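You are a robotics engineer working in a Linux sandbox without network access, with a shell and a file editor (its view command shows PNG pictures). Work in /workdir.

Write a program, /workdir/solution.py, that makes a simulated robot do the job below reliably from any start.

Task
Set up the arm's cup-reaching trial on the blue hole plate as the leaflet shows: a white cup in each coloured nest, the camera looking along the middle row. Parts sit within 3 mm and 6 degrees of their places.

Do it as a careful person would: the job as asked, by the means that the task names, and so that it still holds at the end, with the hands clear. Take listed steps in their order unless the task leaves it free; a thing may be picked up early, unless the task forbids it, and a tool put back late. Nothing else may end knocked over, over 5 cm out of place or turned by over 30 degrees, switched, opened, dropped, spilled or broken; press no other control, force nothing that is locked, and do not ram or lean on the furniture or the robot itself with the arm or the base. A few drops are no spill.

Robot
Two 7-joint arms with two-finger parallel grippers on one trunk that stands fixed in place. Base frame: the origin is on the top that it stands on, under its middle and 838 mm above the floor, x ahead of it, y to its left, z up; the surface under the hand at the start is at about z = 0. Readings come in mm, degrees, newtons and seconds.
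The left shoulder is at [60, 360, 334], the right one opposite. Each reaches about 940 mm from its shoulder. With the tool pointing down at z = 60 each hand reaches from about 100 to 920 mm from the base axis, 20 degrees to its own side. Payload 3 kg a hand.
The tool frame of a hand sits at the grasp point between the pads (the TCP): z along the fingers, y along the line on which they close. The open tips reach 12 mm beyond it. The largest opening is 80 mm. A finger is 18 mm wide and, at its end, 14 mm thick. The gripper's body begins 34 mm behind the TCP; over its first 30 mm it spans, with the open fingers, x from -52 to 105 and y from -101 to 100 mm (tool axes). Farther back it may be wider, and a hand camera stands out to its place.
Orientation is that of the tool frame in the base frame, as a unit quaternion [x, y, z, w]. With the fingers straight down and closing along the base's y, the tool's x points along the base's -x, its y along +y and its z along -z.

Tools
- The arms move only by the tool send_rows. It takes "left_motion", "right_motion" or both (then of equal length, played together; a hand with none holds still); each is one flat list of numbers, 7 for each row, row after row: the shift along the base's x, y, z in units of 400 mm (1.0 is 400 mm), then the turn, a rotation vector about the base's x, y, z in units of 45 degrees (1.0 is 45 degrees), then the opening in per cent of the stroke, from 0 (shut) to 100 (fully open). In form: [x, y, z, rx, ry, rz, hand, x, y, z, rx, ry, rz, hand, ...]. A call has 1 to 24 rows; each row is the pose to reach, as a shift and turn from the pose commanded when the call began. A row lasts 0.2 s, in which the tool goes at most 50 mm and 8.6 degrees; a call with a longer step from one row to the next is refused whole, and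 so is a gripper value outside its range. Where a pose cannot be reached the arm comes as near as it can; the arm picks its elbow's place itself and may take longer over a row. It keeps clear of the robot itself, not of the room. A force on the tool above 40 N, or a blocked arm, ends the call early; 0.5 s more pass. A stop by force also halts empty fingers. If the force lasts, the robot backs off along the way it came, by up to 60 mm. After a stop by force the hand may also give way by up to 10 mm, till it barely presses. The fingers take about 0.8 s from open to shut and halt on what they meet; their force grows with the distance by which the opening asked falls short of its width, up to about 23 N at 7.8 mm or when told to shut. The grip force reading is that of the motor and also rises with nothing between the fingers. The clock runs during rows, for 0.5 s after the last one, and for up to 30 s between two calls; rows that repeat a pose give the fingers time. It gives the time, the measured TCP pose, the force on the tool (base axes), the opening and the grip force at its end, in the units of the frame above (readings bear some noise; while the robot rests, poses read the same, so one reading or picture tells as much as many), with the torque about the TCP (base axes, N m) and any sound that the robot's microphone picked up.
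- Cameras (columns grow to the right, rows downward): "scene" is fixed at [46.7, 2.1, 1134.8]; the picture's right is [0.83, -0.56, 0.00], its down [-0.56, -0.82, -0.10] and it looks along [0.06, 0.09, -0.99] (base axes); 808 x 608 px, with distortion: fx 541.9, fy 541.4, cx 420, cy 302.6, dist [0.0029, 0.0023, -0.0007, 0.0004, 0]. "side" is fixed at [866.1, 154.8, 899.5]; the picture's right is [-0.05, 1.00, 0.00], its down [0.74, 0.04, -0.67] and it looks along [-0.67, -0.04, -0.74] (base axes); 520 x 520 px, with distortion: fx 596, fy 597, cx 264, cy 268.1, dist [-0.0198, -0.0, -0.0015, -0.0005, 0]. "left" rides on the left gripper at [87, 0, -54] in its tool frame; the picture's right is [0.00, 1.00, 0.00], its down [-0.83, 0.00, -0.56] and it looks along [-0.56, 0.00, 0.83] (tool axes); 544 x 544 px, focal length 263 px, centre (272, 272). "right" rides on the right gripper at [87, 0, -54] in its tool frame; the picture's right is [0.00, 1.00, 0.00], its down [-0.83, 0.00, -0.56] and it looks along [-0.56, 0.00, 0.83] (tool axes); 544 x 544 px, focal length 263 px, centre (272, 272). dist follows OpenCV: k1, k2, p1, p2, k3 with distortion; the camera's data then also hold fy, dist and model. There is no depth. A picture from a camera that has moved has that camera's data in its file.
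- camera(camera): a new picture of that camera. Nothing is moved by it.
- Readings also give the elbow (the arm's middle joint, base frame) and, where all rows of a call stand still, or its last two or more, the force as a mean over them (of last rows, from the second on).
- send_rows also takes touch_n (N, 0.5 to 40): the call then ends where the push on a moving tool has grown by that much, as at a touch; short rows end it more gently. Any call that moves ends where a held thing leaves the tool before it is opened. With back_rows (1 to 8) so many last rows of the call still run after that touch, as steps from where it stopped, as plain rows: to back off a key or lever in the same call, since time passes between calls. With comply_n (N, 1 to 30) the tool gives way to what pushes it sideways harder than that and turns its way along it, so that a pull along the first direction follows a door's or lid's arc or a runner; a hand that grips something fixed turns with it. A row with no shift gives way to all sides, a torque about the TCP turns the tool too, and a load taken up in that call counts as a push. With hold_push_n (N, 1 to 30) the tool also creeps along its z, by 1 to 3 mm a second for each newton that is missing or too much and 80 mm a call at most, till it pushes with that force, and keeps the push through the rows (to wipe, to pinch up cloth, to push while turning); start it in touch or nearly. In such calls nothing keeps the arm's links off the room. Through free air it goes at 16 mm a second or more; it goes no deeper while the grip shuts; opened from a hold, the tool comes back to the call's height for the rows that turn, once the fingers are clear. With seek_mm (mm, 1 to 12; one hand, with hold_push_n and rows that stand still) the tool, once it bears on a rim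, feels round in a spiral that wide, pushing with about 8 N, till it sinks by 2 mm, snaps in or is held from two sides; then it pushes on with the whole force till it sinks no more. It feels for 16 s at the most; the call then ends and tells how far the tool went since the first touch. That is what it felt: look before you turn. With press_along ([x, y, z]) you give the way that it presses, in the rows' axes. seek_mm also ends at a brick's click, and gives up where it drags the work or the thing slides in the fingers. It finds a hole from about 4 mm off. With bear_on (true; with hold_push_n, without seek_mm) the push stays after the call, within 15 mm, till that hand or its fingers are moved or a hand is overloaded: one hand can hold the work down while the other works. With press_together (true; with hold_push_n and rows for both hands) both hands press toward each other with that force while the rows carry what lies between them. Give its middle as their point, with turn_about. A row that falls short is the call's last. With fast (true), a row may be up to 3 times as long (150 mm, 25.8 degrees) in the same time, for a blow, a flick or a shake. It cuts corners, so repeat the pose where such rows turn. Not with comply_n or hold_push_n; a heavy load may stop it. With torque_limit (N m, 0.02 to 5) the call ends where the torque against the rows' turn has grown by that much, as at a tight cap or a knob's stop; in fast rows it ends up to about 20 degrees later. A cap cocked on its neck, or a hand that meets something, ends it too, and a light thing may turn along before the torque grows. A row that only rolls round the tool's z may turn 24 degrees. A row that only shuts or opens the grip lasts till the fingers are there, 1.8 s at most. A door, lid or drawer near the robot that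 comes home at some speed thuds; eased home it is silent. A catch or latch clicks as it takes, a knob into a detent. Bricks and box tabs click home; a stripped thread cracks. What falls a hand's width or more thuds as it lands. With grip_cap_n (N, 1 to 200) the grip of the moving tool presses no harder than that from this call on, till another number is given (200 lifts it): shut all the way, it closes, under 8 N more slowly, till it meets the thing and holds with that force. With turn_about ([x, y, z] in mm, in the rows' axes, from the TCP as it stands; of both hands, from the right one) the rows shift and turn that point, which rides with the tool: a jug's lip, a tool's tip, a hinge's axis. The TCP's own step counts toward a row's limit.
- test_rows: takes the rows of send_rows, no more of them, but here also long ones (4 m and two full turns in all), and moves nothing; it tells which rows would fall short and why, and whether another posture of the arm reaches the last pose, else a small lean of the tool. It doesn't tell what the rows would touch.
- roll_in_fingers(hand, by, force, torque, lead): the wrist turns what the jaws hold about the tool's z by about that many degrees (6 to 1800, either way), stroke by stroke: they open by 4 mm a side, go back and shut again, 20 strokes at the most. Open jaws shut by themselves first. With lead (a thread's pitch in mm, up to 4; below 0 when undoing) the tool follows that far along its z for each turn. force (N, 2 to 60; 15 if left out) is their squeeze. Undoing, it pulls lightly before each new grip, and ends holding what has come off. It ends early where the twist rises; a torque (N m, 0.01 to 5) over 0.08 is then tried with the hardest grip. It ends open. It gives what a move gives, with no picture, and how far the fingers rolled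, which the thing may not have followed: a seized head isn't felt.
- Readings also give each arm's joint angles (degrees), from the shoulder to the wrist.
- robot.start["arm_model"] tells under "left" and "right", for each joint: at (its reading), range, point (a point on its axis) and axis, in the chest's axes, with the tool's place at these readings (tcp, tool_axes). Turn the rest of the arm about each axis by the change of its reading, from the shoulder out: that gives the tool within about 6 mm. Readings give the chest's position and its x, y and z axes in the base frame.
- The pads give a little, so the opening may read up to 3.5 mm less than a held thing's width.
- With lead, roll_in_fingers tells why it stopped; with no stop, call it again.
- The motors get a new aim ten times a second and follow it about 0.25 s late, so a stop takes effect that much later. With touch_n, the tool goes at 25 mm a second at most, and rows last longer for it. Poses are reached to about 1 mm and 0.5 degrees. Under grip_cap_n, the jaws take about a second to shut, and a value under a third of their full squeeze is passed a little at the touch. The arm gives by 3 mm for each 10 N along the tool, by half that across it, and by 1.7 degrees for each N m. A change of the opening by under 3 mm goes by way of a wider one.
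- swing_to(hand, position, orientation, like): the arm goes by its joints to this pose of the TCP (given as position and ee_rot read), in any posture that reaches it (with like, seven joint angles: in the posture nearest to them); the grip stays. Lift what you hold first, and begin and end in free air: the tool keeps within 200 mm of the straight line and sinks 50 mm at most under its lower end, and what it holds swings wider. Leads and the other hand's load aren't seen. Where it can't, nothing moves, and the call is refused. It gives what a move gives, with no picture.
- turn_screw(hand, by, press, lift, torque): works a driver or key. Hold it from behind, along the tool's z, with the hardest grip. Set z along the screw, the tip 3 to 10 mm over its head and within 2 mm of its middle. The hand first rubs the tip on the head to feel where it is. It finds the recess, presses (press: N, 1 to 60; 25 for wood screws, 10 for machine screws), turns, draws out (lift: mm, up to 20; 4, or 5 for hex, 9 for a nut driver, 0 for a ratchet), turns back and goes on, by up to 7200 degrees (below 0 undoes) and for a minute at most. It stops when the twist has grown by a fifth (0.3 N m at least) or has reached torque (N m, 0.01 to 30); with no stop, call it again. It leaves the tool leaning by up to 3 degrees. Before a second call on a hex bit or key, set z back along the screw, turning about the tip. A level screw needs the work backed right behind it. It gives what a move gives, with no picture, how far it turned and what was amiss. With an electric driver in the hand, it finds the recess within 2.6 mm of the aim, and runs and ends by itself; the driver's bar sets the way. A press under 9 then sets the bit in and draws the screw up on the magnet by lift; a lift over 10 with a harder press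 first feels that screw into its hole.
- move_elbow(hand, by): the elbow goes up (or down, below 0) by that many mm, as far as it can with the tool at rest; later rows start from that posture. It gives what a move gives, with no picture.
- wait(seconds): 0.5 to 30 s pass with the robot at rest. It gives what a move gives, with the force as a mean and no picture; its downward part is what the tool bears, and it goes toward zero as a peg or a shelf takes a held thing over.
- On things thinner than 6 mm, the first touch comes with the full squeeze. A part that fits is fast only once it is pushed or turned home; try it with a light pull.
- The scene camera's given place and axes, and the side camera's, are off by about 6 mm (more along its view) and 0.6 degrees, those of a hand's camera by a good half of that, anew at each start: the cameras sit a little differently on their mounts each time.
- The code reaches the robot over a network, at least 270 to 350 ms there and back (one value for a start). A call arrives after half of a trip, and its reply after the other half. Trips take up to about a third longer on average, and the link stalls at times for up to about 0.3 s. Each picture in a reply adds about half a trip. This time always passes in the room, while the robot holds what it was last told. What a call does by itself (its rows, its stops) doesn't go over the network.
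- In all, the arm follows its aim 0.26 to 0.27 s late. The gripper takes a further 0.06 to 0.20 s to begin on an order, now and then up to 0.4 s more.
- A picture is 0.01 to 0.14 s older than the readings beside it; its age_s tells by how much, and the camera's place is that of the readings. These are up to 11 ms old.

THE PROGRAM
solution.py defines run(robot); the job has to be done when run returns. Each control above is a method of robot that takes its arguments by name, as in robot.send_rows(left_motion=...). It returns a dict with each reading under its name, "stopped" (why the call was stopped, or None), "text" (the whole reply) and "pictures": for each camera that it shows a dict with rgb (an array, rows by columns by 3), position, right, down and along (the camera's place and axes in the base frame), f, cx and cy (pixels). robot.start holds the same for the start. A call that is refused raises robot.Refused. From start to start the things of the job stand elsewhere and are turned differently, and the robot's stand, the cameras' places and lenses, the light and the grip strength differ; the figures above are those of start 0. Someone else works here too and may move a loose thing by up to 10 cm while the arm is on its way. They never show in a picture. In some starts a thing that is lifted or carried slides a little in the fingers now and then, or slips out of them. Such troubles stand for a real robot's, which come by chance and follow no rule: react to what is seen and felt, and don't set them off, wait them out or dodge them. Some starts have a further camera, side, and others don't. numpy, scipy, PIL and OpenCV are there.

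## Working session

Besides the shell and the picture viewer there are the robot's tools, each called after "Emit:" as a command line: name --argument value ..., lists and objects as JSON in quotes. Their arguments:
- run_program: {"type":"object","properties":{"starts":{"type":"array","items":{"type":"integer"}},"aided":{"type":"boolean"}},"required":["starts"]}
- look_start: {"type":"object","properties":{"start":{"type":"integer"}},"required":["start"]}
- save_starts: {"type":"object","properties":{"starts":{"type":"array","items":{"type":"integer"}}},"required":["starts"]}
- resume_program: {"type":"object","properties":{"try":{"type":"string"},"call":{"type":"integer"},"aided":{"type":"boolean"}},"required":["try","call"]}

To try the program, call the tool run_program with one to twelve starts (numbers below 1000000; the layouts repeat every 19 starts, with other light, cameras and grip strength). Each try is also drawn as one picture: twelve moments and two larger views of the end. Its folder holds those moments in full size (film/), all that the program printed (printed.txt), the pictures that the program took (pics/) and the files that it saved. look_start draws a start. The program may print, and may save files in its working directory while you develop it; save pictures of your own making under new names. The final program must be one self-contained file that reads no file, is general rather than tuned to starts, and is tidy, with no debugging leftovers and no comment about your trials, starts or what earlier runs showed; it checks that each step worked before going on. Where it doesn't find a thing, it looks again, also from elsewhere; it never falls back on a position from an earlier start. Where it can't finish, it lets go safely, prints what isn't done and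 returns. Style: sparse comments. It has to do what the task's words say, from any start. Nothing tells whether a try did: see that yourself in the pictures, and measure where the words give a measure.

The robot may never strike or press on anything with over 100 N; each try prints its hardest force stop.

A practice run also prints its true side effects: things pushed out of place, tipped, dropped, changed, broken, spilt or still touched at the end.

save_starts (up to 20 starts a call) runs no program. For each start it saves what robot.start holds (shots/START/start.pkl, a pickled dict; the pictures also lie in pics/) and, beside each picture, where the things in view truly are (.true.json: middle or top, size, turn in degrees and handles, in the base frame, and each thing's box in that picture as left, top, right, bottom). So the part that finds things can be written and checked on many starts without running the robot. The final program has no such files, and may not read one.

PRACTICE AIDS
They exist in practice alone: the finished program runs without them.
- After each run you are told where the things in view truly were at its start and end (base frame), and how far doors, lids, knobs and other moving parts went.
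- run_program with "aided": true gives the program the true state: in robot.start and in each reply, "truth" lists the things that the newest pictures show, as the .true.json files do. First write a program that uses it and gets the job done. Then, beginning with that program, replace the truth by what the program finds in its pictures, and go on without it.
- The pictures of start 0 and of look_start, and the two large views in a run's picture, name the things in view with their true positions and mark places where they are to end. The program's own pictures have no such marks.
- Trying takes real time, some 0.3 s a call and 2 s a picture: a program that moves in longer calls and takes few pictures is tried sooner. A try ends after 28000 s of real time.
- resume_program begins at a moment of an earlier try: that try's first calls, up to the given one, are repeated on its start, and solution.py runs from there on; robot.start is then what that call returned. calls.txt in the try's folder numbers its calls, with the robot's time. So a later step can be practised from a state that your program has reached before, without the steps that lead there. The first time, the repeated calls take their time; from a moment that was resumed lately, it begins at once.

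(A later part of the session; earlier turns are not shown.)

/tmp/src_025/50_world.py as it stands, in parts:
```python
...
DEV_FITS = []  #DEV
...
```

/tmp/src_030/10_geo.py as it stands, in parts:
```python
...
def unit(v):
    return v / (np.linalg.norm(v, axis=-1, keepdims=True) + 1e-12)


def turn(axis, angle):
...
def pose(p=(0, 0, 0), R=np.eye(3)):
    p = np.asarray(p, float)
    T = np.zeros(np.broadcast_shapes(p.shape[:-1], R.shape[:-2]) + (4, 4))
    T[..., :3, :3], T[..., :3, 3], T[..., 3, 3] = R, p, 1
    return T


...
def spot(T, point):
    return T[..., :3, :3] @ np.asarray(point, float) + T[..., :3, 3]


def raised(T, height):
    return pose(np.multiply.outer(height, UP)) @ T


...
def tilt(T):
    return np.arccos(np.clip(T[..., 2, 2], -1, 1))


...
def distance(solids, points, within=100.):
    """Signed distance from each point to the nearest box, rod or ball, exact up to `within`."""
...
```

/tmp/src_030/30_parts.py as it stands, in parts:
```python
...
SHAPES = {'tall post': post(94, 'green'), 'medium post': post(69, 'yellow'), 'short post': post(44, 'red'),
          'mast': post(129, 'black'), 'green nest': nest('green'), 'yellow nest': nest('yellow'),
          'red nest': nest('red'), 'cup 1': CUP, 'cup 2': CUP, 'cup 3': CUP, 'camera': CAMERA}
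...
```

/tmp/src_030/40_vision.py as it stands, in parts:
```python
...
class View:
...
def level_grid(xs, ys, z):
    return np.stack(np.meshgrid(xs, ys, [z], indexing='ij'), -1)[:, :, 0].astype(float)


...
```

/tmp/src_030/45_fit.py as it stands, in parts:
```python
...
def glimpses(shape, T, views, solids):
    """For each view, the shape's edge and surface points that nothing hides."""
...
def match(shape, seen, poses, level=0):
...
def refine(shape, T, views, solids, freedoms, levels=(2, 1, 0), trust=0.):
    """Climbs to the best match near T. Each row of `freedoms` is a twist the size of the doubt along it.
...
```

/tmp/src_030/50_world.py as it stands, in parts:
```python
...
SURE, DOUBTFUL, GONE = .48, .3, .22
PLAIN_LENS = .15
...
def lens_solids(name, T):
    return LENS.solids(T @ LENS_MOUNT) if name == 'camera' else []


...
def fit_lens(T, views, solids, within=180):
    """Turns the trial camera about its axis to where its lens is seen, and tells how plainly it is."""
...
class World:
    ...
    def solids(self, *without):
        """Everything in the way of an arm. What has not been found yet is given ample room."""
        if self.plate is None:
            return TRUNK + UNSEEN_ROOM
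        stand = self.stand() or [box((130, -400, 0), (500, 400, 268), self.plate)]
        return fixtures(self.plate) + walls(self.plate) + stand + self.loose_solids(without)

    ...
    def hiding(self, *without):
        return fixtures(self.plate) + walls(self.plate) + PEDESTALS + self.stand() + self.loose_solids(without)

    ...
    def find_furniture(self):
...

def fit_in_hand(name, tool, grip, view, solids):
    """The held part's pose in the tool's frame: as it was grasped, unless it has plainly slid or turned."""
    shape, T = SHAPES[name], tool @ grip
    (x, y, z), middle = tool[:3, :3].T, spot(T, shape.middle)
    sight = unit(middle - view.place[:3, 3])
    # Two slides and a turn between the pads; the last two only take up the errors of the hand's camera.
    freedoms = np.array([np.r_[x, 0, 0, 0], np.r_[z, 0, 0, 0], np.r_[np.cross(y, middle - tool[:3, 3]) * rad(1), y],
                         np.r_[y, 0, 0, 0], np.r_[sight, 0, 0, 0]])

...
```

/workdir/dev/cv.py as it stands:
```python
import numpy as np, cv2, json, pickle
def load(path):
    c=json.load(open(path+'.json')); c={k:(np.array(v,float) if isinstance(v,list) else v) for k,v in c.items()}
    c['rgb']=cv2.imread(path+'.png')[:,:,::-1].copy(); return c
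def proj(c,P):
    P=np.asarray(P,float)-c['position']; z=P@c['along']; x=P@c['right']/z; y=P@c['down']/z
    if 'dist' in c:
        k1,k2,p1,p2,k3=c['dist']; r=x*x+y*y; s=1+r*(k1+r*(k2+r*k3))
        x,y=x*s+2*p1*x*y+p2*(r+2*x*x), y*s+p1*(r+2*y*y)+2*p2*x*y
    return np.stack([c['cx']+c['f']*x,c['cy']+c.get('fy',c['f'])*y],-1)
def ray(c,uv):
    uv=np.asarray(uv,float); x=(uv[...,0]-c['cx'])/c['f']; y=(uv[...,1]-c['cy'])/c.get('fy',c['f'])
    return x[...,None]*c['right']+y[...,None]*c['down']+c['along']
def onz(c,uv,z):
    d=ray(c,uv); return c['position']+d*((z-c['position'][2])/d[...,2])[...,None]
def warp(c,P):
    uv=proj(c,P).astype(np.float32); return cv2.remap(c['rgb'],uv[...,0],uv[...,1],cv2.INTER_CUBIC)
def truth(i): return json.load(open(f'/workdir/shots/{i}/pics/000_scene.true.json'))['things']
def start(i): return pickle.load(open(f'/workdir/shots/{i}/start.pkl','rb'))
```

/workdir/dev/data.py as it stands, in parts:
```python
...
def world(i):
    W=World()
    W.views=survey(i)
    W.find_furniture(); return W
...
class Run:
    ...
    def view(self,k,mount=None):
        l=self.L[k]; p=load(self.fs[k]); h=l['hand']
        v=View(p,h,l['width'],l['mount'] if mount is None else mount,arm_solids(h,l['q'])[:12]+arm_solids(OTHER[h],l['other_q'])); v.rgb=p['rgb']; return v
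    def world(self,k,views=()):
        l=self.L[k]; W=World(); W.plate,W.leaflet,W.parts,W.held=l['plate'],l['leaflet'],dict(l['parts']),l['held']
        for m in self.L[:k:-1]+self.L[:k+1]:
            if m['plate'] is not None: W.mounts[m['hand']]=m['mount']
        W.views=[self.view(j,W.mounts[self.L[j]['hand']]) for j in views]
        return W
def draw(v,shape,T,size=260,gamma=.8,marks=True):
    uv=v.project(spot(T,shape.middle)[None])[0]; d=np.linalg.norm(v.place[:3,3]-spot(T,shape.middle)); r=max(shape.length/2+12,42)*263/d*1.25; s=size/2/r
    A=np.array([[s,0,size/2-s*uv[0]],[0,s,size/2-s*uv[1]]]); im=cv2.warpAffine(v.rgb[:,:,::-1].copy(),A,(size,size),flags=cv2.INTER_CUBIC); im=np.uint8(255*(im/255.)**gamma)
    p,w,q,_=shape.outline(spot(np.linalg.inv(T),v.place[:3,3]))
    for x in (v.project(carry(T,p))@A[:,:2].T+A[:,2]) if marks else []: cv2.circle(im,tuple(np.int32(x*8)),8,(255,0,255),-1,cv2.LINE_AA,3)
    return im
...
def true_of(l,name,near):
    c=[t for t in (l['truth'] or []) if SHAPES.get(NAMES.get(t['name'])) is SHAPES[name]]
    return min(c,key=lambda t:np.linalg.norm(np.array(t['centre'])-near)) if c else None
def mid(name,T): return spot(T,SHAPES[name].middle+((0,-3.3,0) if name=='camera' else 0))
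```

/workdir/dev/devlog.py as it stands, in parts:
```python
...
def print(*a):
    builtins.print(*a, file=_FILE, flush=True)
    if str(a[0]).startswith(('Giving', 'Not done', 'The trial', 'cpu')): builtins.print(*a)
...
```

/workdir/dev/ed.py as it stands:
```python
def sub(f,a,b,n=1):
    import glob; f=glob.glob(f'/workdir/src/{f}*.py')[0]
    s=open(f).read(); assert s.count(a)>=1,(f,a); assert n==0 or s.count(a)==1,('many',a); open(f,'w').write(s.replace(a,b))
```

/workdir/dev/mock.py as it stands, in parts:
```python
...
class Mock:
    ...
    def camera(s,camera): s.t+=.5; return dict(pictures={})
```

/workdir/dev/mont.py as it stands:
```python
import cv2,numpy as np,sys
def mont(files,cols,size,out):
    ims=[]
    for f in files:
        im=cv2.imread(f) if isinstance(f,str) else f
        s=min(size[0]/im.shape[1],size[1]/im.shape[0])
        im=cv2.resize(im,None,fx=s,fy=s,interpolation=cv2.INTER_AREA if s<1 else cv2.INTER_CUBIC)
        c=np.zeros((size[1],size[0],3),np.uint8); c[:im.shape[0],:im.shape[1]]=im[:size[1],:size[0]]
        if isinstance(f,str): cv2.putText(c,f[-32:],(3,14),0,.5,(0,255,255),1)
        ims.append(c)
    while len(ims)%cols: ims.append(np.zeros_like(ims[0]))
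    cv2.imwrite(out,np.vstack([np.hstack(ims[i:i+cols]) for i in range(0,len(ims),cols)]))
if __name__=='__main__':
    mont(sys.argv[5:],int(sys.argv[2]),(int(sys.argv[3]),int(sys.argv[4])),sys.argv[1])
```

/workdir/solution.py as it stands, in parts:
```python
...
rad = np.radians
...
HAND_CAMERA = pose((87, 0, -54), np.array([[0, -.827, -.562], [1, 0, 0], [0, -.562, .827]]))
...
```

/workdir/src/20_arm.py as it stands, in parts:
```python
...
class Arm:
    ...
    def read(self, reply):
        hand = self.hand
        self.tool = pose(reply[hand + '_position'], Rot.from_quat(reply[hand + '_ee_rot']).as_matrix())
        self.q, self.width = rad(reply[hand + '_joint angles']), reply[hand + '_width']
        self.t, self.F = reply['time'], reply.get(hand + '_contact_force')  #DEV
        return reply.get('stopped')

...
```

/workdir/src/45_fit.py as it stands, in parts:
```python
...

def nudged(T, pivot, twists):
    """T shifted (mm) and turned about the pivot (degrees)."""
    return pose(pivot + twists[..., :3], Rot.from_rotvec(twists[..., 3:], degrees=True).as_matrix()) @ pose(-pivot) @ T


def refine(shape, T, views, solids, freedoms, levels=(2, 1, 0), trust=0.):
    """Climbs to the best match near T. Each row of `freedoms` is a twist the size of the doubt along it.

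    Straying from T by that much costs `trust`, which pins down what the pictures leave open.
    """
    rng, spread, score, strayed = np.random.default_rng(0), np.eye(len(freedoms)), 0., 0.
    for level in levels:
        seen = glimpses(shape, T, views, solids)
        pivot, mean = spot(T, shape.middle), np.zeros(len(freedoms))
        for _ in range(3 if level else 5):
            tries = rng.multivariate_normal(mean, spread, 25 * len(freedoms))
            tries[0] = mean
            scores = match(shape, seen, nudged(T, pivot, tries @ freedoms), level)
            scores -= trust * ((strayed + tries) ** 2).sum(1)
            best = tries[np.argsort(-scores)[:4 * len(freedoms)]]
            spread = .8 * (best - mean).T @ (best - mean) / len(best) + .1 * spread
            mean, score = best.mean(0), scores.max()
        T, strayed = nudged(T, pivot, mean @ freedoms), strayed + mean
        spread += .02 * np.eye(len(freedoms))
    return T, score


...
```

```bash
cd /workdir/dev; cat w1.py v17.py; grep -h 'in hand' ../runs/0{23,25,26,27,28,29,30}*/log.txt | wc -l; grep -h 'in hand' ../runs/0{1,2,3}*/log.txt | grep -v '\[0\. 0\. 0\.\]' | grep -v '\[ *-\?0\. *-\?0\. *-\?0\. *\] ' | cut -c1-100 | head -40; ls -d ../runs/*/log.pkl | wc -l; du -sh ../runs
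```

```text
from data import *
R=Run(sys.argv[1]); ims=[]
for k in map(int,sys.argv[2:]):
    l=R.L[k]; n=l['held']; T0=l['tool']@l['grip']; t=true_of(l,n,mid(n,T0)); W=R.world(k); v=R.view(k)
    T=l['tool']@fit_in_hand(n,l['tool'],l['grip'],v,W.hiding())
    e=lambda T:(l['tool'][:3,:3].T@(spot(T,SHAPES[n].middle)+(T[:3,:3]@[0,-3.3,0] if n=='camera' else 0)-t['centre']),round(np.degrees(tilt(T))-t['tilt'],1))
    print(k,n,e(T0),e(T),DEV_FITS,l['mount'][:3,3],np.degrees(Rot.from_matrix(l['mount'][:3,:3]).as_rotvec()))
    ims+=[draw(v,SHAPES[n],T0,400,marks=False),draw(v,SHAPES[n],T0,400),draw(v,SHAPES[n],T,400)]
cv2.imwrite('/tmp/w1.png',np.vstack([np.hstack(ims[i:i+3]) for i in range(0,len(ims),3)]))
"""in-hand fits against truth: v17.py out.pkl runs..."""
from data import *
import data
rows=[]
for d in sorted(sum([glob.glob('/workdir/runs/'+p) for p in sys.argv[2:]],[])):
    if not os.path.exists(d+'/log.pkl'): continue
    R=Run(os.path.basename(d))
    if len(R.fs)!=len(R.L): continue
    for k,l in enumerate(R.L):
        n=l['held']
        if not n or not l['truth'] or (k and R.L[k-1]['held']): continue
        T0=l['tool']@l['grip']; t=true_of(l,n,mid(n,T0))
        if t is None: continue
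        W=R.world(k); T=l['tool']@fit_in_hand(n,l['tool'],l['grip'],R.view(k),W.hiding())
        if np.degrees(tilt(T0))>15: continue
        e=lambda T:(l['tool'][:3,:3].T@(spot(T,SHAPES[n].middle)+(T[:3,:3]@[0,-3.3,0] if n=='camera' else 0)-t['centre']),np.degrees(tilt(T))-t['tilt'])
        rows.append((os.path.basename(d),k,n,e(T0),e(T),*DEV_FITS))
pickle.dump(rows,open(sys.argv[1],'wb'))
535
   in hand 0.4 [-0.6 -0.   1. ] [0.  0.1 0. ]
   in hand 0.52 [ 0.2  0.  -0. ] [0.  0.3 0. ]
   in hand 0.54 [-1.2  0.  -0.1] [-0.   0.8  0. ]
   in hand 0.4 [-0.7  0.   1.2] [ 0.   1.5 -0. ]
   in hand 0.47 [ 2.1  0.  10. ] [-0. 11.  0.]
   in hand 0.45 [-1.7  0.  -0.1] [ 0.  -0.9  0. ]
   in hand 0.34 [-7.2  0.   4.2] [-0.  -0.9 -0. ]
   in hand 0.48 [ 0.6  0.  -0.2] [0. 2. 0.]
   in hand 0.43 [5.9 0.  7.2] [-0.  11.9 -0. ]
   in hand 0.48 [-1.7  0.   0.4] [ 0.  -0.6  0. ]
   in hand 0.49 [-4.   0.   3.8] [ 0.  -0.1 -0. ]
   in hand 0.37 [ 0.   0.  -0.8] [ 0.  -0.1 -0. ]
   in hand 0.34 [-1.  -0.   1.2] [ 0.  -1.3 -0. ]
   in hand 0.61 [-0.8 -0.   0.6] [ 0.  -0.3  0. ]
   in hand 0.55 [-2.4 -0.   1.2] [ 0.  -0.7 -0. ]
   in hand 0.47 [-0.7  0.   0.8] [-0.   0.8  0. ]
   in hand 0.55 [-0.   0.   0.4] [0.  0.8 0. ]
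   in hand 0.6 [0.1 0.  1.3] [-0.   1.8  0. ]
   in hand 0.54 [-1.3 -0.   0.5] [ 0.   0.9 -0. ]
   in hand 0.5 [ 0.2  0.  -2. ] [0.  1.1 0. ]
   in hand 0.23 [ 0.3  0.  -2.6] [0.  1.4 0. ]
   in hand 0.62 [-0.9  0.   1.3] [0.  0.6 0. ]
   in hand 0.49 [-1.7  0.   1. ] [ 0.  -1.1  0. ]
   in hand 0.57 [-0.3  0.   0.4] [ 0.   0.2 -0. ]
   in hand 0.66 [-0.8  0.   1.2] [-0. -0. -0.]
   in hand 0.49 [-1.7 -0.  -0.6] [-0.  -2.9  0. ]
   in hand 0.58 [-0.8  0.   1.3] [ 0.   1.2 -0. ]
   in hand 0.6 [-1.2  0.   0.4] [ 0.  -2.5  0. ]
   in hand 0.24 [-1.3 -0.  -0.8] [ 0.  -1.9  0. ]
   in hand 0.44 [-0.1  0.   0.2] [-0.   1.3  0. ]
   in hand 0.47 [ 1.   0.  -1.9] [-0.   1.7 -0. ]
   in hand 0.43 [-2.1 -0.  -0.2] [ 0.  -0.9  0. ]
   in hand 0.44 [-1.1 -0.   0.1] [-0.  -0.7  0. ]
   in hand 0.39 [-0.8 -0.   1.3] [ 0.  -0.1 -0. ]
   in hand 0.59 [-0.   0.   0.6] [ 0.   0.2 -0. ]
   in hand 0.53 [-1.7 -0.   1.6] [ 0.   1.4 -0. ]
   in hand 0.57 [-1.1 -0.   0.6] [0.  0.1 0. ]
   in hand 0.51 [ 0.8  0.  -1.1] [-0.  -0.1 -0. ]
   in hand 0.61 [-1.   0.   0.8] [ 0.   0.3 -0. ]
   in hand 0.66 [-0.8  0.   0.7] [-0.  -0.6 -0. ]
118
3.2G	../runs
```

```bash
cd /workdir/dev; export OMP_NUM_THREADS=1 OPENBLAS_NUM_THREADS=1; cat > y1.py <<'E'
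"""real slides in the logs"""
from data import *
tot=0
for d in sorted(glob.glob('/workdir/runs/*')):
    if not os.path.exists(d+'/log.pkl') or int(os.path.basename(d)[:3])<13: continue
    L=pickle.load(open(d+'/log.pkl','rb'))
    for k,l in enumerate(L):
        n=l['held']
        if not n or not l.get('truth') or (k and L[k-1]['held']): continue
        T0=l['tool']@l['grip']; t=true_of(l,n,mid(n,T0))
        if t is None: continue
        tot+=1
        e=l['tool'][:3,:3].T@(t['centre']-mid(n,T0)); dt=t['tilt']-np.degrees(tilt(T0))
        if np.linalg.norm(e)>3.2 or abs(dt)>3: print(os.path.basename(d),k,n,'tool',e.round(1),'world',(t['centre']-mid(n,T0)).round(1),'tilt',t['tilt'],round(np.degrees(tilt(T0))),'pitch',round(180-np.degrees(tilt(l['tool']))),'h',np.linalg.inv(l['grip'])[2,3].round(), 'w',l['width'])
print(tot)
E
python3 y1.py
```

```text
015_start0 32 short post tool [-2.5 -0.3  2.2] world [ 0.7 -0.3 -3.3] tilt 0 0 pitch 60 h 42.0 w 25.0
016_start0 45 yellow nest tool [ 0.  -0.7  0.5] world [ 0.5 -0.4 -0.5] tilt 4 0 pitch 10 h 25.0 w 50.8
016_start1 16 medium post tool [-6.4 -0.4 26.7] world [  1.7   0.5 -27.4] tilt 1 0 pitch 10 h 46.0 w 25.1
017_start15 66 red nest tool [ 1.2 -0.1  0.3] world [ 0.4 -1.1  0.6] tilt 4 0 pitch 40 h 29.0 w 50.5
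020_start18 64 camera tool [-0.5  0.6  2. ] world [ 0.  -0.3 -2.1] tilt 97 93 pitch 17 h 21.0 w 44.7
021_start17 10 medium post tool [ 0.1  0.  21.4] world [  0.    0.  -21.4] tilt 0 0 pitch 0 h 45.0 w 25.2
021_start17 52 cup 1 tool [-1.2  1.   7.3] world [ 0.3  2.6 -7. ] tilt 6 0 pitch 10 h 37.0 w 52.0
023_start114 16 medium post tool [-0.4  0.7  1.3] world [-0.9 -1.  -0.7] tilt 5 0 pitch 40 h 57.0 w 25.3
023_start114 61 cup 3 tool [ 0.9 -0.2  4. ] world [ 0.3 -0.1 -4.1] tilt 0 0 pitch 10 h 38.0 w 52.2
025_start139 51 cup 2 tool [-0.   0.2  5. ] world [-0.2  0.  -5. ] tilt 0 0 pitch 0 h 36.0 w 52.4
025_start161 16 medium post tool [-6.8 -0.1 28. ] world [  1.4   1.3 -28.8] tilt 0 0 pitch 10 h 43.0 w 25.3
026_start207 51 cup 3 tool [0.2 0.5 3.8] world [ 0.2 -0.5 -3.8] tilt 1 0 pitch 0 h 36.0 w 51.9
027_start225 47 camera tool [ 3.6  0.8 -1.3] world [ 0.7 -0.8  3.8] tilt 3 0 pitch 60 h 24.0 w 44.7
028_start241 10 tall post tool [0.9 0.  0.9] world [-0.9  0.  -0.9] tilt 93 90 pitch 0 h 42.0 w 24.9
028_start241 60 cup 3 tool [-0.3  0.6  5.9] world [-0.8  0.5 -5.9] tilt 1 0 pitch 10 h 36.0 w 51.4
029_start254 51 camera tool [-6.  -1.7 11.6] world [ -4.5   1.7 -12.3] tilt 125 93 pitch 7 h 17.0 w 44.5
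029_start254 61 camera tool [ 3.7 -0.4  2. ] world [1.4 3.3 2.2] tilt 3 0 pitch 60 h 25.0 w 44.1
029_start254 112 cup 2 tool [-1.6  0.3  2. ] world [-0.2  0.9 -2.4] tilt 5 0 pitch 60 h 39.0 w 51.8
029_start260 48 red nest tool [ 3.6 -0.3  7. ] world [ 4.2 -6.7 -0.5] tilt 9 0 pitch 60 h 22.0 w 50.7
030_start267 82 cup 2 tool [ 0.7 -0.6  4.4] world [ 0.9  0.4 -4.4] tilt 1 0 pitch 0 h 36.0 w 52.3
947
```

```bash
cd /workdir/dev; export OMP_NUM_THREADS=1 OPENBLAS_NUM_THREADS=1; cat > y2.py <<'E'
"""1011 replay"""
from data import *
d='/workdir/runs/032_start1011'
fs=sorted(f[:-4] for f in glob.glob(d+'/pics/*.png') if '/000_' not in f)
calls=[int(l.split()[0]) for l in open(d+'/calls.txt') if 'camera' in l]
def V(k,w,m=np.eye(4)):
    p=load(fs[k]); h='left' if 'left' in fs[k] else 'right'
    v=View(p,h,w,m,[]); v.rgb=p['rgb']; return v
W=World(); W.views=[V(k,80) for k in range(9)]; W.find_furniture(); print(W.plate[:3,3],W.mounts['left'][:3,3])
cases=[]
for k,c in enumerate(calls):
    if c>=81:
        v=V(k,25.5,W.mounts['left']); tool=v.given@np.linalg.inv(HAND_CAMERA); cases.append((c,v,tool))
def prior(tool,h=103): return pose((0,0,h),turn(1,np.pi))
if __name__=='__main__':
    ims=[]
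    for c,v,tool in cases:
        g=prior(tool); g2=fit_in_hand('mast',tool,g,v,W.hiding())
        sh=SHAPES['mast']
        prof=[refine(sh,tool@prior(tool,h),[v],W.hiding(),np.array([np.r_[tool[:3,0],0,0,0]*.7,np.r_[tool[:3,1],0,0,0]*1.2,np.r_[tool[:3,2],0,0,0]]),(1,0),.012)[1] for h in range(100,135,3)] if c<110 else 0
        print(c,tool[:3,3].round(1),g2[:3,3],np.round(DEV_FITS,2),np.round(prof,2))
        if c<95: ims+=[draw(v,sh,tool@g,400),draw(v,sh,tool@prior(tool,122.4),400)]
    mont(ims,3,(400,400),'/tmp/m.png')
E
python3 y2.py
```

```text
[309.9    9.72   0.  ] [ 2.37 -1.71  2.28]
81 [310.4 120.8 165.5] [  0.   0. 103.] [0.55 0.69] [0.57 0.55 0.52 0.47 0.47 0.53 0.6  0.68 0.63 0.55 0.52 0.52]
87 [310.4 119.9 166.3] [  0.   0. 103.] [0.56 0.65] [0.58 0.56 0.52 0.5  0.51 0.52 0.67 0.71 0.59 0.55 0.55 0.52]
93 [309.1 119.9 165.9] [  0.   0. 103.] [0.56 0.7 ] [0.57 0.55 0.52 0.51 0.52 0.57 0.63 0.58 0.6  0.62 0.59 0.56]
100 [ 274.2 -213.8  165.7] [  0.   0. 103.] [0.57 0.66] [0.55 0.57 0.5  0.49 0.5  0.53 0.62 0.59 0.57 0.59 0.55 0.53]
106 [ 413.8 -214.4  165.7] [  0.   0. 103.] [0.6  0.74] [0.6  0.61 0.55 0.56 0.54 0.63 0.74 0.67 0.58 0.54 0.54 0.53]
112 [414.8 234.6 165.8] [  0.   0. 103.] [0.49 0.56] 0
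119 [ 415.7 -214.7  166.1] [  0.   0. 103.] [0.55 0.63] 0
125 [ 415.4 -214.1  166. ] [  0.   0. 103.] [0.58 0.65] 0
131 [ 415.7 -214.2  165.6] [  0.   0. 103.] [0.59 0.62] 0
140 [ 415.1 -214.4  165.5] [  0.   0. 103.] [0.56 0.64] 0
146 [ 415.7 -214.6  166.1] [  0.   0. 103.] [0.58 0.7 ] 0
152 [ 415.2 -215.   165.6] [  0.   0. 103.] [0.57 0.67] 0
159 [ 415.  -213.9  165.3] [  0.   0. 103.] [0.56 0.67] 0
166 [ 273.5 -214.1  165.8] [  0.   0. 103.] [0.58 0.69] 0
173 [ 274.7 -213.5  165.7] [  0.   0. 103.] [0.5  0.62] 0
179 [ 416.1 -214.5  165.7] [  0.   0. 103.] [0.58 0.64] 0
186 [ 415.6 -214.3  165.9] [  0.   0. 103.] [0.58 0.71] 0
193 [ 416.1 -214.7  165.8] [  0.   0. 103.] [0.56 0.67] 0
199 [ 415.  -214.5  165.8] [  0.   0. 103.] [0.54 0.65] 0
205 [ 415.5 -214.4  165.3] [  0.   0. 103.] [0.53 0.63] 0
211 [ 414.8 -214.6  166. ] [  0.   0. 103.] [0.47 0.55] 0
```

View /tmp/m.png

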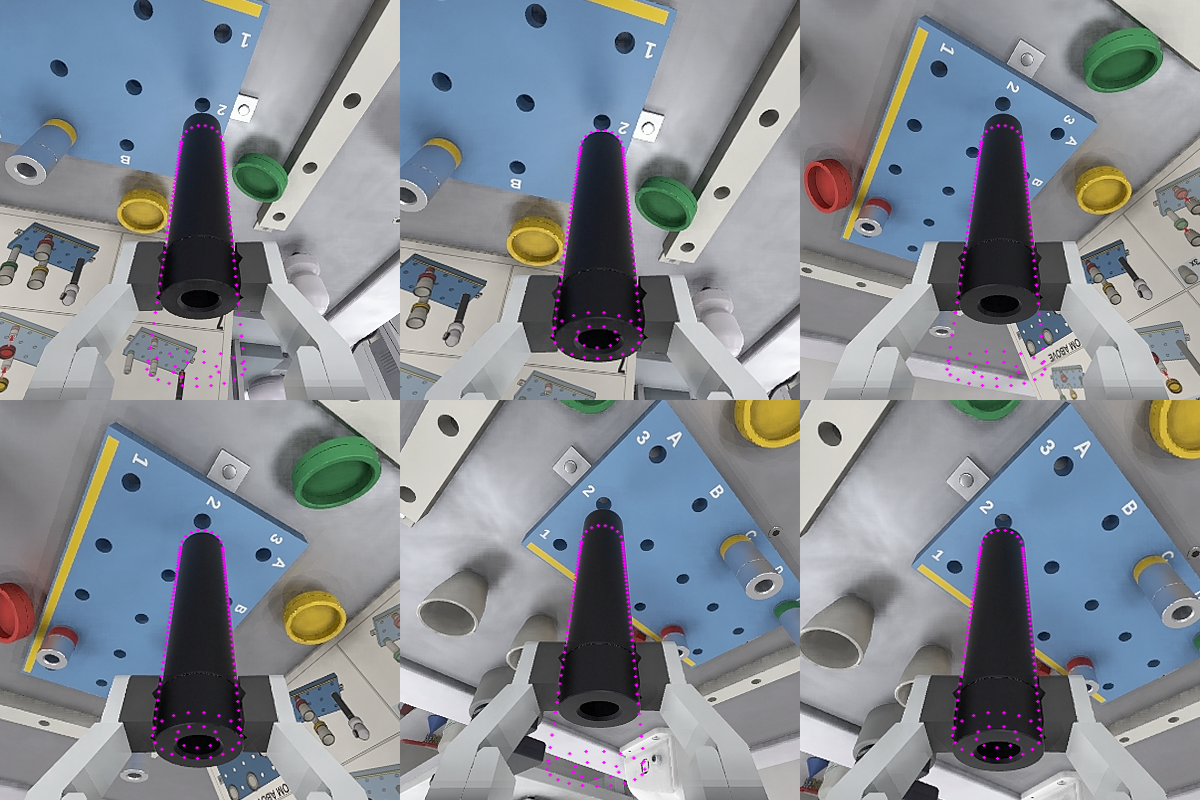

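```bash
cd /workdir/dev; export OMP_NUM_THREADS=1 OPENBLAS_NUM_THREADS=1; cat > y3.py <<'E'
"""axial profiles of in-hand pictures around the truth"""
from data import *
D=np.array([-28,-21,-14,-9,-6,0,6,9,14,21,28.])
def scores(name,tool,T,view,solids):
    shape=SHAPES[name]; (x,y,z),middle=tool[:3,:3].T,spot(T,shape.middle); sight=unit(middle-view.place[:3,3])
    fr=np.array([np.r_[x,0,0,0],np.r_[z,0,0,0],np.r_[np.cross(y,middle-tool[:3,3])*rad(1),y],np.r_[y,0,0,0],np.r_[sight,0,0,0]])
    out=[]
    for d in D:
        S=raised(T,d); so=solids+lens_solids(name,S)
        F,s=refine(shape,S,[view],so,fr*np.c_[[.7,.7,.8,1.2,2]],(1,0),.012)
        seen=glimpses(shape,F,[view],so)
        ring=[(v,w,p[abs(ws[:,2])<.5],ws[abs(ws[:,2])<.5],a,b) for v,w,p,ws,a,b in seen if (abs(ws[:,2])<.5).any()]
        out.append((s,match(shape,ring,F[None],0)[0],match(shape,ring,F[None],1)[0]))
    return np.array(out)
if __name__=='__main__':
    rows=[]; part=int(sys.argv[1])
    for i,d in enumerate(sorted(glob.glob('/workdir/runs/*'))):
        if i%2!=part or not os.path.exists(d+'/log.pkl') or int(os.path.basename(d)[:3])<13: continue
        R=Run(os.path.basename(d))
        if len(R.fs)!=len(R.L): continue
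        for k,l in enumerate(R.L):
            n=l['held']
            if not n or not l.get('truth') or (k and R.L[k-1]['held']): continue
            T0=l['tool']@l['grip']; t=true_of(l,n,mid(n,T0))
            if t is None or tilt(T0)>.1 or t['tilt']>3: continue
            T=raised(T0,t['centre'][2]-mid(n,T0)[2]); W=R.world(k)
            rows.append((os.path.basename(d),k,n,180-np.degrees(tilt(l['tool'])),spot(np.linalg.inv(T),l['tool'][:3,3])[2],scores(n,l['tool'],T,R.view(k),W.hiding())))
    pickle.dump(rows,open(f'/tmp/y3_{part}.pkl','wb'))
E
time (python3 y3.py 0 & python3 y3.py 1; wait)
cat > y4.py <<'E'
import pickle,numpy as np
np.set_printoptions(suppress=True,precision=2,linewidth=190)
rows=pickle.load(open('/tmp/y3_0.pkl','rb'))+pickle.load(open('/tmp/y3_1.pkl','rb'))
print('D',[-28,-21,-14,-9,-6,0,6,9,14,21,28.])
for kind in ('mast','tall post','medium post','short post','nest','camera','cup'):
    S=np.array([r[-1] for r in rows if kind in r[2]]); print(kind,len(S))
    for m,lab in enumerate(('all','ring0','ring1')):
        d=S[:,5:6,m]-S[:,:,m]
        print('  ',lab,'true',np.percentile(S[:,5,m],[0,5,50]),'min',d.min(0),'med',np.median(d,0))
E
python3 y4.py
```

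```text
D [-28, -21, -14, -9, -6, 0, 6, 9, 14, 21, 28.0]
mast 74
   all true [0.36 0.56 0.69] min [0.11 0.11 0.08 0.07 0.05 0.   0.   0.   0.   0.02 0.04] med [0.28 0.24 0.21 0.19 0.15 0.   0.08 0.09 0.1  0.12 0.14]
   ring0 true [0.28 0.33 0.45] min [0.22 0.05 0.15 0.21 0.08 0.   0.01 0.18 0.16 0.18 0.18] med [0.45 0.43 0.42 0.36 0.25 0.   0.3  0.32 0.33 0.33 0.33]
   ring1 true [0.29 0.37 0.48] min [0.25 0.01 0.08 0.22 0.1  0.   0.   0.16 0.16 0.18 0.17] med [0.49 0.46 0.46 0.35 0.25 0.   0.28 0.32 0.33 0.34 0.34]
tall post 78
   all true [0.35 0.5  0.61] min [0.08 0.06 0.06 0.06 0.07 0.   0.04 0.08 0.12 0.16 0.23] med [0.57 0.56 0.55 0.44 0.3  0.   0.24 0.43 0.5  0.54 0.55]
   ring0 true [0.39 0.45 0.54] min [0.19 0.14 0.12 0.13 0.14 0.   0.01 0.08 0.17 0.22 0.25] med [0.55 0.54 0.53 0.43 0.32 0.   0.14 0.36 0.48 0.53 0.53]
   ring1 true [0.38 0.46 0.63] min [0.21 0.2  0.13 0.12 0.14 0.   0.01 0.06 0.18 0.2  0.24] med [0.64 0.63 0.6  0.44 0.32 0.   0.17 0.41 0.53 0.61 0.62]
medium post 77
   all true [0.41 0.46 0.59] min [0.24 0.26 0.2  0.14 0.05 0.   0.09 0.13 0.19 0.21 0.25] med [0.58 0.57 0.57 0.53 0.45 0.   0.34 0.52 0.55 0.58 0.56]
   ring0 true [0.38 0.46 0.57] min [ 0.26  0.29  0.25  0.01 -0.02  0.    0.01  0.08  0.21  0.25  0.29] med [0.57 0.57 0.56 0.52 0.45 0.   0.27 0.52 0.53 0.59 0.57]
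   ring1 true [0.43 0.51 0.67] min [ 0.29  0.31  0.27  0.01 -0.06  0.    0.    0.06  0.18  0.25  0.3 ] med [0.67 0.67 0.65 0.61 0.5  0.   0.25 0.59 0.62 0.7  0.67]
short post 83
   all true [0.36 0.44 0.56] min [0.2  0.23 0.2  0.13 0.05 0.   0.07 0.08 0.12 0.17 0.22] med [0.54 0.55 0.55 0.54 0.51 0.   0.52 0.54 0.56 0.55 0.54]
   ring0 true [0.41 0.45 0.57] min [0.23 0.22 0.19 0.03 0.01 0.   0.01 0.09 0.16 0.21 0.25] med [0.55 0.57 0.57 0.55 0.51 0.   0.52 0.54 0.54 0.56 0.54]
   ring1 true [0.46 0.51 0.64] min [0.25 0.22 0.19 0.04 0.01 0.   0.   0.04 0.18 0.22 0.26] med [0.62 0.64 0.64 0.61 0.58 0.   0.59 0.61 0.61 0.64 0.61]
nest 229
   all true [0.42 0.51 0.6 ] min [ 0.2   0.14  0.15  0.1   0.05  0.   -0.   -0.01  0.12  0.19  0.21] med [0.57 0.53 0.4  0.39 0.42 0.   0.38 0.42 0.48 0.51 0.52]
   ring0 true [0.48 0.53 0.61] min [ 0.2   0.12  0.12  0.07  0.01  0.   -0.   -0.    0.11  0.17  0.21] med [0.57 0.52 0.38 0.38 0.4  0.   0.36 0.4  0.46 0.51 0.52]
   ring1 true [0.5  0.57 0.69] min [ 0.16  0.14  0.04 -0.08 -0.    0.   -0.02 -0.02  0.12  0.16  0.24] med [0.64 0.56 0.38 0.38 0.39 0.   0.39 0.44 0.5  0.55 0.58]
camera 108
   all true [0.16 0.37 0.5 ] min [ 0.08  0.04 -0.01 -0.   -0.02  0.   -0.04  0.01  0.08  0.03  0.05] med [0.42 0.4  0.36 0.32 0.29 0.   0.32 0.34 0.34 0.39 0.43]
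   ring0 true [0.25 0.36 0.46] min [ 0.15  0.12  0.06  0.01  0.    0.   -0.01  0.09  0.08  0.13  0.04] med [0.39 0.38 0.36 0.32 0.3  0.   0.3  0.32 0.29 0.33 0.37]
   ring1 true [0.29 0.38 0.48] min [ 0.18  0.11 -0.02 -0.08 -0.04  0.   -0.01  0.1   0.05  0.11  0.01] med [0.42 0.4  0.34 0.27 0.26 0.   0.31 0.32 0.26 0.32 0.37]
cup 205
   all true [0.32 0.38 0.47] min [0.22 0.17 0.1  0.1  0.06 0.   0.05 0.09 0.13 0.18 0.24] med [0.46 0.45 0.41 0.35 0.32 0.   0.26 0.28 0.34 0.37 0.39]
   ring0 true [0.34 0.38 0.5 ] min [ 0.23  0.17  0.1   0.06 -0.01  0.   -0.    0.07  0.13  0.18  0.23] med [0.47 0.47 0.46 0.43 0.41 0.   0.32 0.33 0.4  0.43 0.45]
   ring1 true [0.3  0.43 0.53] min [ 0.18  0.08  0.    0.02 -0.03  0.    0.    0.03  0.07  0.13  0.22] med [0.51 0.52 0.5  0.47 0.44 0.   0.33 0.35 0.44 0.48 0.5 ]
real	3m40.870s
user	6m32.648s
sys	0m22.697s
```

```bash
cd /workdir/dev; cp -r ../src /tmp/src_031; python3 - <<'E'
from ed import sub
sub('45','''def nudged(T, pivot''','''def end_match(shape, seen, poses, level=0):
    """A match in which the edges that run round the part must agree too, as only they show a slide along it."""
    rings = [(view, weight, points[ways[:, 2] == 0], ways[ways[:, 2] == 0], *coats)
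             for view, weight, points, ways, *coats in seen]
    return np.minimum(match(shape, seen, poses, level), match(shape, rings, poses, level))


def nudged(T, pivot''')
sub('45','levels=(2, 1, 0), trust=0.):','levels=(2, 1, 0), trust=0., measure=match):')
sub('45','scores = match(shape, seen, nudged(T, pivot, tries @ freedoms), level)','scores = measure(shape, seen, nudged(T, pivot, tries @ freedoms), level)')
s=open('/workdir/src/50_world.py').read()
i=s.index('def fit_in_hand')
s=s[:i]+'''def play_in_fingers(tool, middle, view):
    """Two slides and a turn between the pads; the last two twists only take up the errors of the hand's camera."""
    x, y, z = tool[:3, :3].T
    return np.array([np.r_[x, 0, 0, 0], np.r_[z, 0, 0, 0], np.r_[np.cross(y, middle - tool[:3, 3]) * rad(1), y],
                     np.r_[y, 0, 0, 0], np.r_[unit(middle - view.place[:3, 3]), 0, 0, 0]])


def fit_held(name, tool, T, view, solids, doubts=(.7, .7, .8, 1.2, 2), levels=(1, 0)):
    freedoms = play_in_fingers(tool, spot(T, SHAPES[name].middle), view) * np.c_[list(doubts)]
    return refine(SHAPES[name], T, [view], solids + lens_solids(name, T), freedoms, levels, .012, end_match)


def fit_in_hand(name, tool, grip, view, solids):
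    """The held part's pose in the tool's frame: as it was grasped, unless it has plainly slid or turned."""
    shape, T = SHAPES[name], tool @ grip
    middle = spot(T, shape.middle)
    play = play_in_fingers(tool, middle, view)
    seen_at, score = fit_held(name, tool, T, view, solids)
    bar, seen = max(1.55 * score, DOUBTFUL), glimpses(shape, T, [view], solids + lens_solids(name, T))
    DEV_FITS[:] = score, 0  #DEV
    for angle in (0, -15, 15, -30, 30):
        slides = level_grid(np.arange(-32, 33, 4), np.arange(-8, 37, 4), angle).reshape(-1, 3)
        starts = nudged(T, middle, slides @ play[:3])
        starts = starts[distance(shape.solids(np.eye(4)), spot(np.linalg.inv(starts), tool[:3, 3])) < 9]
        odds = end_match(shape, seen, starts, 2) - .003 * np.linalg.norm(spot(starts - T, shape.middle), axis=1)
        doubts = 3, 3, 6 if angle else 2, 1.2, 0
        slid, score = fit_held(name, tool, starts[odds.argmax()], view, solids, doubts, (2, 1, 0))
        end_on = abs(play[4, :3] @ slid[:3, 2]) > np.cos(rad(18))
        if not (angle and end_on): DEV_FITS[1] = max(score, DEV_FITS[1])  #DEV
        if score > bar and not (angle and end_on):
            seen_at, bar, grip = slid, score + .06, np.linalg.inv(tool) @ slid
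            grip[1, 3] = 0
    if name == 'camera':
        turned, area = fit_lens(seen_at, [view], solids, 15)
        if area > PLAIN_LENS:
            return grip @ np.linalg.inv(seen_at) @ turned
    return grip
'''
open('/workdir/src/50_world.py','w').write(s)
E
export OMP_NUM_THREADS=1 OPENBLAS_NUM_THREADS=1; python3 y2.py | cut -c1-70
cat > y5.py <<'E'
"""fit_in_hand: real priors and synthetic slides. y5.py tag part nparts"""
from data import *
rows=[]; part=int(sys.argv[2]); n_=0
for i,d in enumerate(sorted(glob.glob('/workdir/runs/*'))):
    if i%int(sys.argv[3])!=part or not os.path.exists(d+'/log.pkl') or int(os.path.basename(d)[:3])<13: continue
    R=Run(os.path.basename(d))
    if len(R.fs)!=len(R.L): continue
    for k,l in enumerate(R.L):
        n=l['held']
        if not n or not l.get('truth') or (k and R.L[k-1]['held']): continue
        tool=l['tool']; T0=tool@l['grip']; t=true_of(l,n,mid(n,T0))
        if t is None: continue
        W=R.world(k); v=R.view(k); so=W.hiding(); n_+=1
        def go(T):
            F=tool@fit_in_hand(n,tool,np.linalg.inv(tool)@T,v,so)
            return mid(n,T)-t['centre'],mid(n,F)-t['centre'],np.degrees(tilt(F))-t['tilt'],spot(F,(0,0,0))-spot(T,(0,0,0)),tuple(DEV_FITS)
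        res={0:go(T0)}
        if tilt(T0)<.1 and t['tilt']<3:
            Tt=raised(T0,t['centre'][2]-mid(n,T0)[2])
            for s in ([7,14,21,28] if n=='mast' else [[7,14,21,28][n_%4]] if 'post' in n else [[7,12][n_%2]]): res[s]=go(raised(Tt,s))
        rows.append((os.path.basename(d),k,n,res))
pickle.dump(rows,open(f'/tmp/y5_{sys.argv[1]}_{part}.pkl','wb'))
E
(SRC=/tmp/src_031 nohup python3 y5.py old 0 1 > /tmp/y5old.log 2>&1 &) ; (nohup python3 y5.py new 0 1 > /tmp/y5new.log 2>&1 &) ; sleep 1
```

```text
[309.9    9.72   0.  ] [ 2.37 -1.71  2.28]
81 [310.4 120.8 165.5] [ -1.05   0.   122.22] [0.13 0.42] [0.57 0.55 0
87 [310.4 119.9 166.3] [ -0.33   0.   119.81] [0.13 0.5 ] [0.58 0.56 0
93 [309.1 119.9 165.9] [  4.3    0.   118.19] [0.13 0.44] [0.57 0.55 0
100 [ 274.2 -213.8  165.7] [  3.23   0.   118.54] [0.18 0.42] [0.55 0.
106 [ 413.8 -214.4  165.7] [ -0.12   0.   118.49] [0.21 0.49] [0.6  0.
112 [414.8 234.6 165.8] [ -1.31   0.   118.52] [0.13 0.42] 0
119 [ 415.7 -214.7  166.1] [ -3.53   0.   118.33] [0.17 0.48] 0
125 [ 415.4 -214.1  166. ] [  0.67   0.   118.31] [0.15 0.51] 0
131 [ 415.7 -214.2  165.6] [  1.46   0.   118.27] [0.16 0.47] 0
140 [ 415.1 -214.4  165.5] [ -1.96   0.   118.13] [0.18 0.5 ] 0
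146 [ 415.7 -214.6  166.1] [  0.71   0.   118.21] [0.15 0.47] 0
152 [ 415.2 -215.   165.6] [  3.09   0.   118.35] [0.17 0.42] 0
159 [ 415.  -213.9  165.3] [  0.   0. 103.] [0.12 0.27] 0
166 [ 273.5 -214.1  165.8] [  0.   0. 103.] [0.12 0.29] 0
173 [ 274.7 -213.5  165.7] [  3.4    0.   116.75] [0.16 0.38] 0
179 [ 416.1 -214.5  165.7] [  0.03   0.   118.21] [0.17 0.47] 0
186 [ 415.6 -214.3  165.9] [  0.96   0.   118.23] [0.14 0.48] 0
193 [ 416.1 -214.7  165.8] [  5.9    0.   117.96] [0.14 0.39] 0
199 [ 415.  -214.5  165.8] [ 21.76   0.   109.34] [0.12 0.39] 0
205 [ 415.5 -214.4  165.3] [ 16.76   0.   110.56] [0.13 0.42] 0
211 [ 414.8 -214.6  166. ] [ 27.84   0.   106.7 ] [0.14 0.37] 0
```

```bash
cd /workdir/dev; cat > y6.py <<'E'
import pickle,numpy as np,glob,sys
np.set_printoptions(suppress=True,precision=1,linewidth=190)
for tag in sys.argv[1:]:
    rows=sum([pickle.load(open(f,'rb')) for f in glob.glob(f'/tmp/y5_{tag}_*.pkl')],[])
    print('=====',tag,len(rows))
    for d,k,n,res in rows:
        e0,e1,dt,df,fits=res[0]
        if np.linalg.norm(e0)>3.5 or np.linalg.norm(e1-e0)>.6 or np.linalg.norm(df)>1: print('  ',d,k,n,e0,'->',e1,round(dt,1),np.round(fits,2).tolist())
    for kind in ('mast','tall post','medium post','short post','nest','camera','cup'):
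        out=[]
        for s in (7,12,14,21,28):
            X=[r[3][s] for r in rows if kind in r[2] and s in r[3]]
            if not X: continue
            det=[x for x in X if abs(x[1][2])<3.5]
            lat=[np.hypot(*x[3][:2]) for x in det] or [0]
            out.append(f'{s}: {len(det)}/{len(X)} foot {np.median(lat):.1f}/{np.percentile(lat,90):.1f}/{max(lat):.1f}')
        print(kind,' | '.join(out))
E
for i in $(seq 56); do if pgrep -f y5.py >/dev/null; then sleep 10; fi; done; cat /tmp/y5*.log; ls /tmp/y5_*
```

```text
ls: cannot access '/tmp/y5_*': No such file or directory
```

```bash
cd /workdir/dev; for i in $(seq 57); do if pgrep -f y5.py >/dev/null; then sleep 10; fi; done; cat /tmp/y5*.log; ls /tmp/y5_*
```

```text
/tmp/y5_new_0.pkl
/tmp/y5_old_0.pkl
```

```bash
cd /workdir/dev; python3 y6.py old new
```

```text
===== old 936
   016_start1 16 medium post [-1.7 -0.5 27.4] -> [-0.1  0.4 -1.2] -0.9 [0.08, 0.57]
   017_start13 73 camera [1.  0.4 0.1] -> [0.6 0.1 1. ] 1.3 [0.44, 0.45]
   018_start111 34 camera [-0.2 -0.1  0.2] -> [-0.3  0.3  0.9] 0.1 [0.52, 0.5]
   023_start114 61 cup 3 [-0.3  0.1  4.1] -> [-0.7  0.7 -0.1] 0.6 [0.16, 0.46]
   025_start139 51 cup 2 [ 0.2 -0.   5. ] -> [ 0.2 -1.1  1.6] 1.6 [0.19, 0.47]
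   025_start161 16 medium post [-1.4 -1.3 28.8] -> [-0.3 -0.2 -0.9] 0.4 [0.07, 0.64]
   026_start206 34 camera [-0.4 -0.3 -0.8] -> [-0.5  0.2 -0.1] -0.1 [0.49, 0.47]
   026_start207 51 cup 3 [-0.2  0.5  3.8] -> [-0.6  0.5 -0.5] -0.7 [0.17, 0.51]
   027_start225 47 camera [-0.7  0.8 -3.8] -> [-0.7  0.8 -3.8] -2.8 [0.42, 0.47]
   028_start241 60 cup 3 [ 0.8 -0.5  5.9] -> [ 1.2 -0.6 -0.4] -0.7 [0.31, 0.5]
   029_start252 102 cup 2 [ 0.1 -0.8  1.6] -> [ 0.1 10.   9.4] -18.9 [0.37, 0.69]
   029_start254 51 camera [ 4.5 -1.7 12.3] -> [ 4.5 -1.7 12.3] -32.0 [0.22, 0.28]
   029_start254 61 camera [-1.4 -3.3 -2.2] -> [ 0.3 -0.7  0.3] -1.7 [0.1, 0.5]
   029_start260 48 red nest [-4.2  6.7  0.5] -> [-0.9  1.   0.6] -8.6 [0.27, 0.56]
   030_start267 82 cup 2 [-0.9 -0.4  4.4] -> [-0.9 -0.3  0.2] -0.7 [0.26, 0.54]
mast 7: 1/73 foot 0.7/0.7/0.7 | 14: 5/73 foot 2.7/4.0/4.2 | 21: 5/73 foot 2.6/4.1/4.4 | 28: 5/73 foot 2.8/4.3/4.5
tall post 7: 13/19 foot 0.5/1.4/2.1 | 14: 23/25 foot 0.7/1.9/13.0 | 21: 22/22 foot 0.7/1.5/4.7 | 28: 10/12 foot 0.4/1.0/1.7
medium post 7: 11/12 foot 0.7/1.4/1.9 | 14: 19/19 foot 0.7/1.5/1.7 | 21: 19/21 foot 0.5/1.1/1.4 | 28: 24/24 foot 0.5/1.0/1.3
short post 7: 26/27 foot 1.2/2.3/3.3 | 14: 12/13 foot 1.2/2.0/2.3 | 21: 20/20 foot 1.2/1.9/2.4 | 28: 23/23 foot 1.5/2.4/3.8
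nest 7: 89/115 foot 1.3/2.4/6.0 | 12: 94/109 foot 1.1/3.2/5.4
camera 7: 44/49 foot 0.5/1.6/2.5 | 12: 50/56 foot 0.6/2.1/26.0
cup 7: 91/106 foot 0.9/1.8/6.0 | 12: 93/99 foot 0.9/1.8/3.4
===== new 936
   016_start1 16 medium post [-1.7 -0.5 27.4] -> [ 0.2  0.6 -1.5] -0.8 [0.06, 0.51]
   017_start13 73 camera [1.  0.4 0.1] -> [0.6 0.1 1. ] 1.3 [0.43, 0.45]
   018_start111 34 camera [-0.2 -0.1  0.2] -> [-0.3  0.3  0.9] 0.1 [0.46, 0.47]
   020_start18 64 camera [-0.   0.3  2.1] -> [-1.9  1.  -5. ] -18.5 [0.3, 0.47]
   023_start114 61 cup 3 [-0.3  0.1  4.1] -> [-0.6  0.7 -0.1] 0.6 [0.16, 0.46]
   025_start139 51 cup 2 [ 0.2 -0.   5. ] -> [ 0.2 -1.1  1.6] 1.6 [0.17, 0.47]
   025_start161 16 medium post [-1.4 -1.3 28.8] -> [-0.2 -0.1 -0.9] 0.5 [0.05, 0.58]
   026_start206 34 camera [-0.4 -0.3 -0.8] -> [-0.5  0.2 -0. ] -0.1 [0.44, 0.45]
   026_start207 51 cup 3 [-0.2  0.5  3.8] -> [-0.6  0.5 -0.5] -0.7 [0.14, 0.51]
   027_start225 47 camera [-0.7  0.8 -3.8] -> [-0.7  0.8 -3.8] -2.8 [0.42, 0.47]
   028_start241 60 cup 3 [ 0.8 -0.5  5.9] -> [ 1.3 -0.6 -0.5] -0.7 [0.23, 0.49]
   029_start252 102 cup 2 [ 0.1 -0.8  1.6] -> [ 0.1 10.   9.4] -18.9 [0.34, 0.69]
   029_start254 51 camera [ 4.5 -1.7 12.3] -> [ 4.5 -1.7 12.3] -32.0 [0.16, 0.27]
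   029_start254 61 camera [-1.4 -3.3 -2.2] -> [ 0.3 -0.7  0.3] -1.8 [0.1, 0.5]
   029_start260 48 red nest [-4.2  6.7  0.5] -> [-0.9  1.   0.6] -8.4 [0.27, 0.56]
   030_start267 82 cup 2 [-0.9 -0.4  4.4] -> [-0.9 -0.4  0.2] -0.7 [0.27, 0.54]
mast 7: 15/73 foot 0.8/4.2/14.6 | 14: 49/73 foot 0.9/1.6/5.2 | 21: 41/73 foot 0.8/1.3/14.3 | 28: 57/73 foot 0.9/1.7/14.9
tall post 7: 12/19 foot 0.9/3.5/4.0 | 14: 16/25 foot 0.8/2.4/5.4 | 21: 20/22 foot 0.8/2.2/4.6 | 28: 10/12 foot 0.7/2.3/2.7
medium post 7: 10/12 foot 0.6/2.0/2.4 | 14: 19/19 foot 0.7/1.8/2.2 | 21: 19/21 foot 0.6/1.0/2.8 | 28: 24/24 foot 0.5/1.0/1.3
short post 7: 26/27 foot 1.3/2.4/3.3 | 14: 12/13 foot 1.2/2.1/2.4 | 21: 19/20 foot 1.4/2.4/2.6 | 28: 23/23 foot 1.5/2.3/4.5
nest 7: 89/115 foot 1.3/2.4/6.4 | 12: 94/109 foot 1.2/3.2/5.3
camera 7: 42/49 foot 0.6/1.7/3.6 | 12: 47/56 foot 0.6/2.5/39.1
cup 7: 92/106 foot 1.1/2.2/5.6 | 12: 95/99 foot 0.9/1.7/3.3
```

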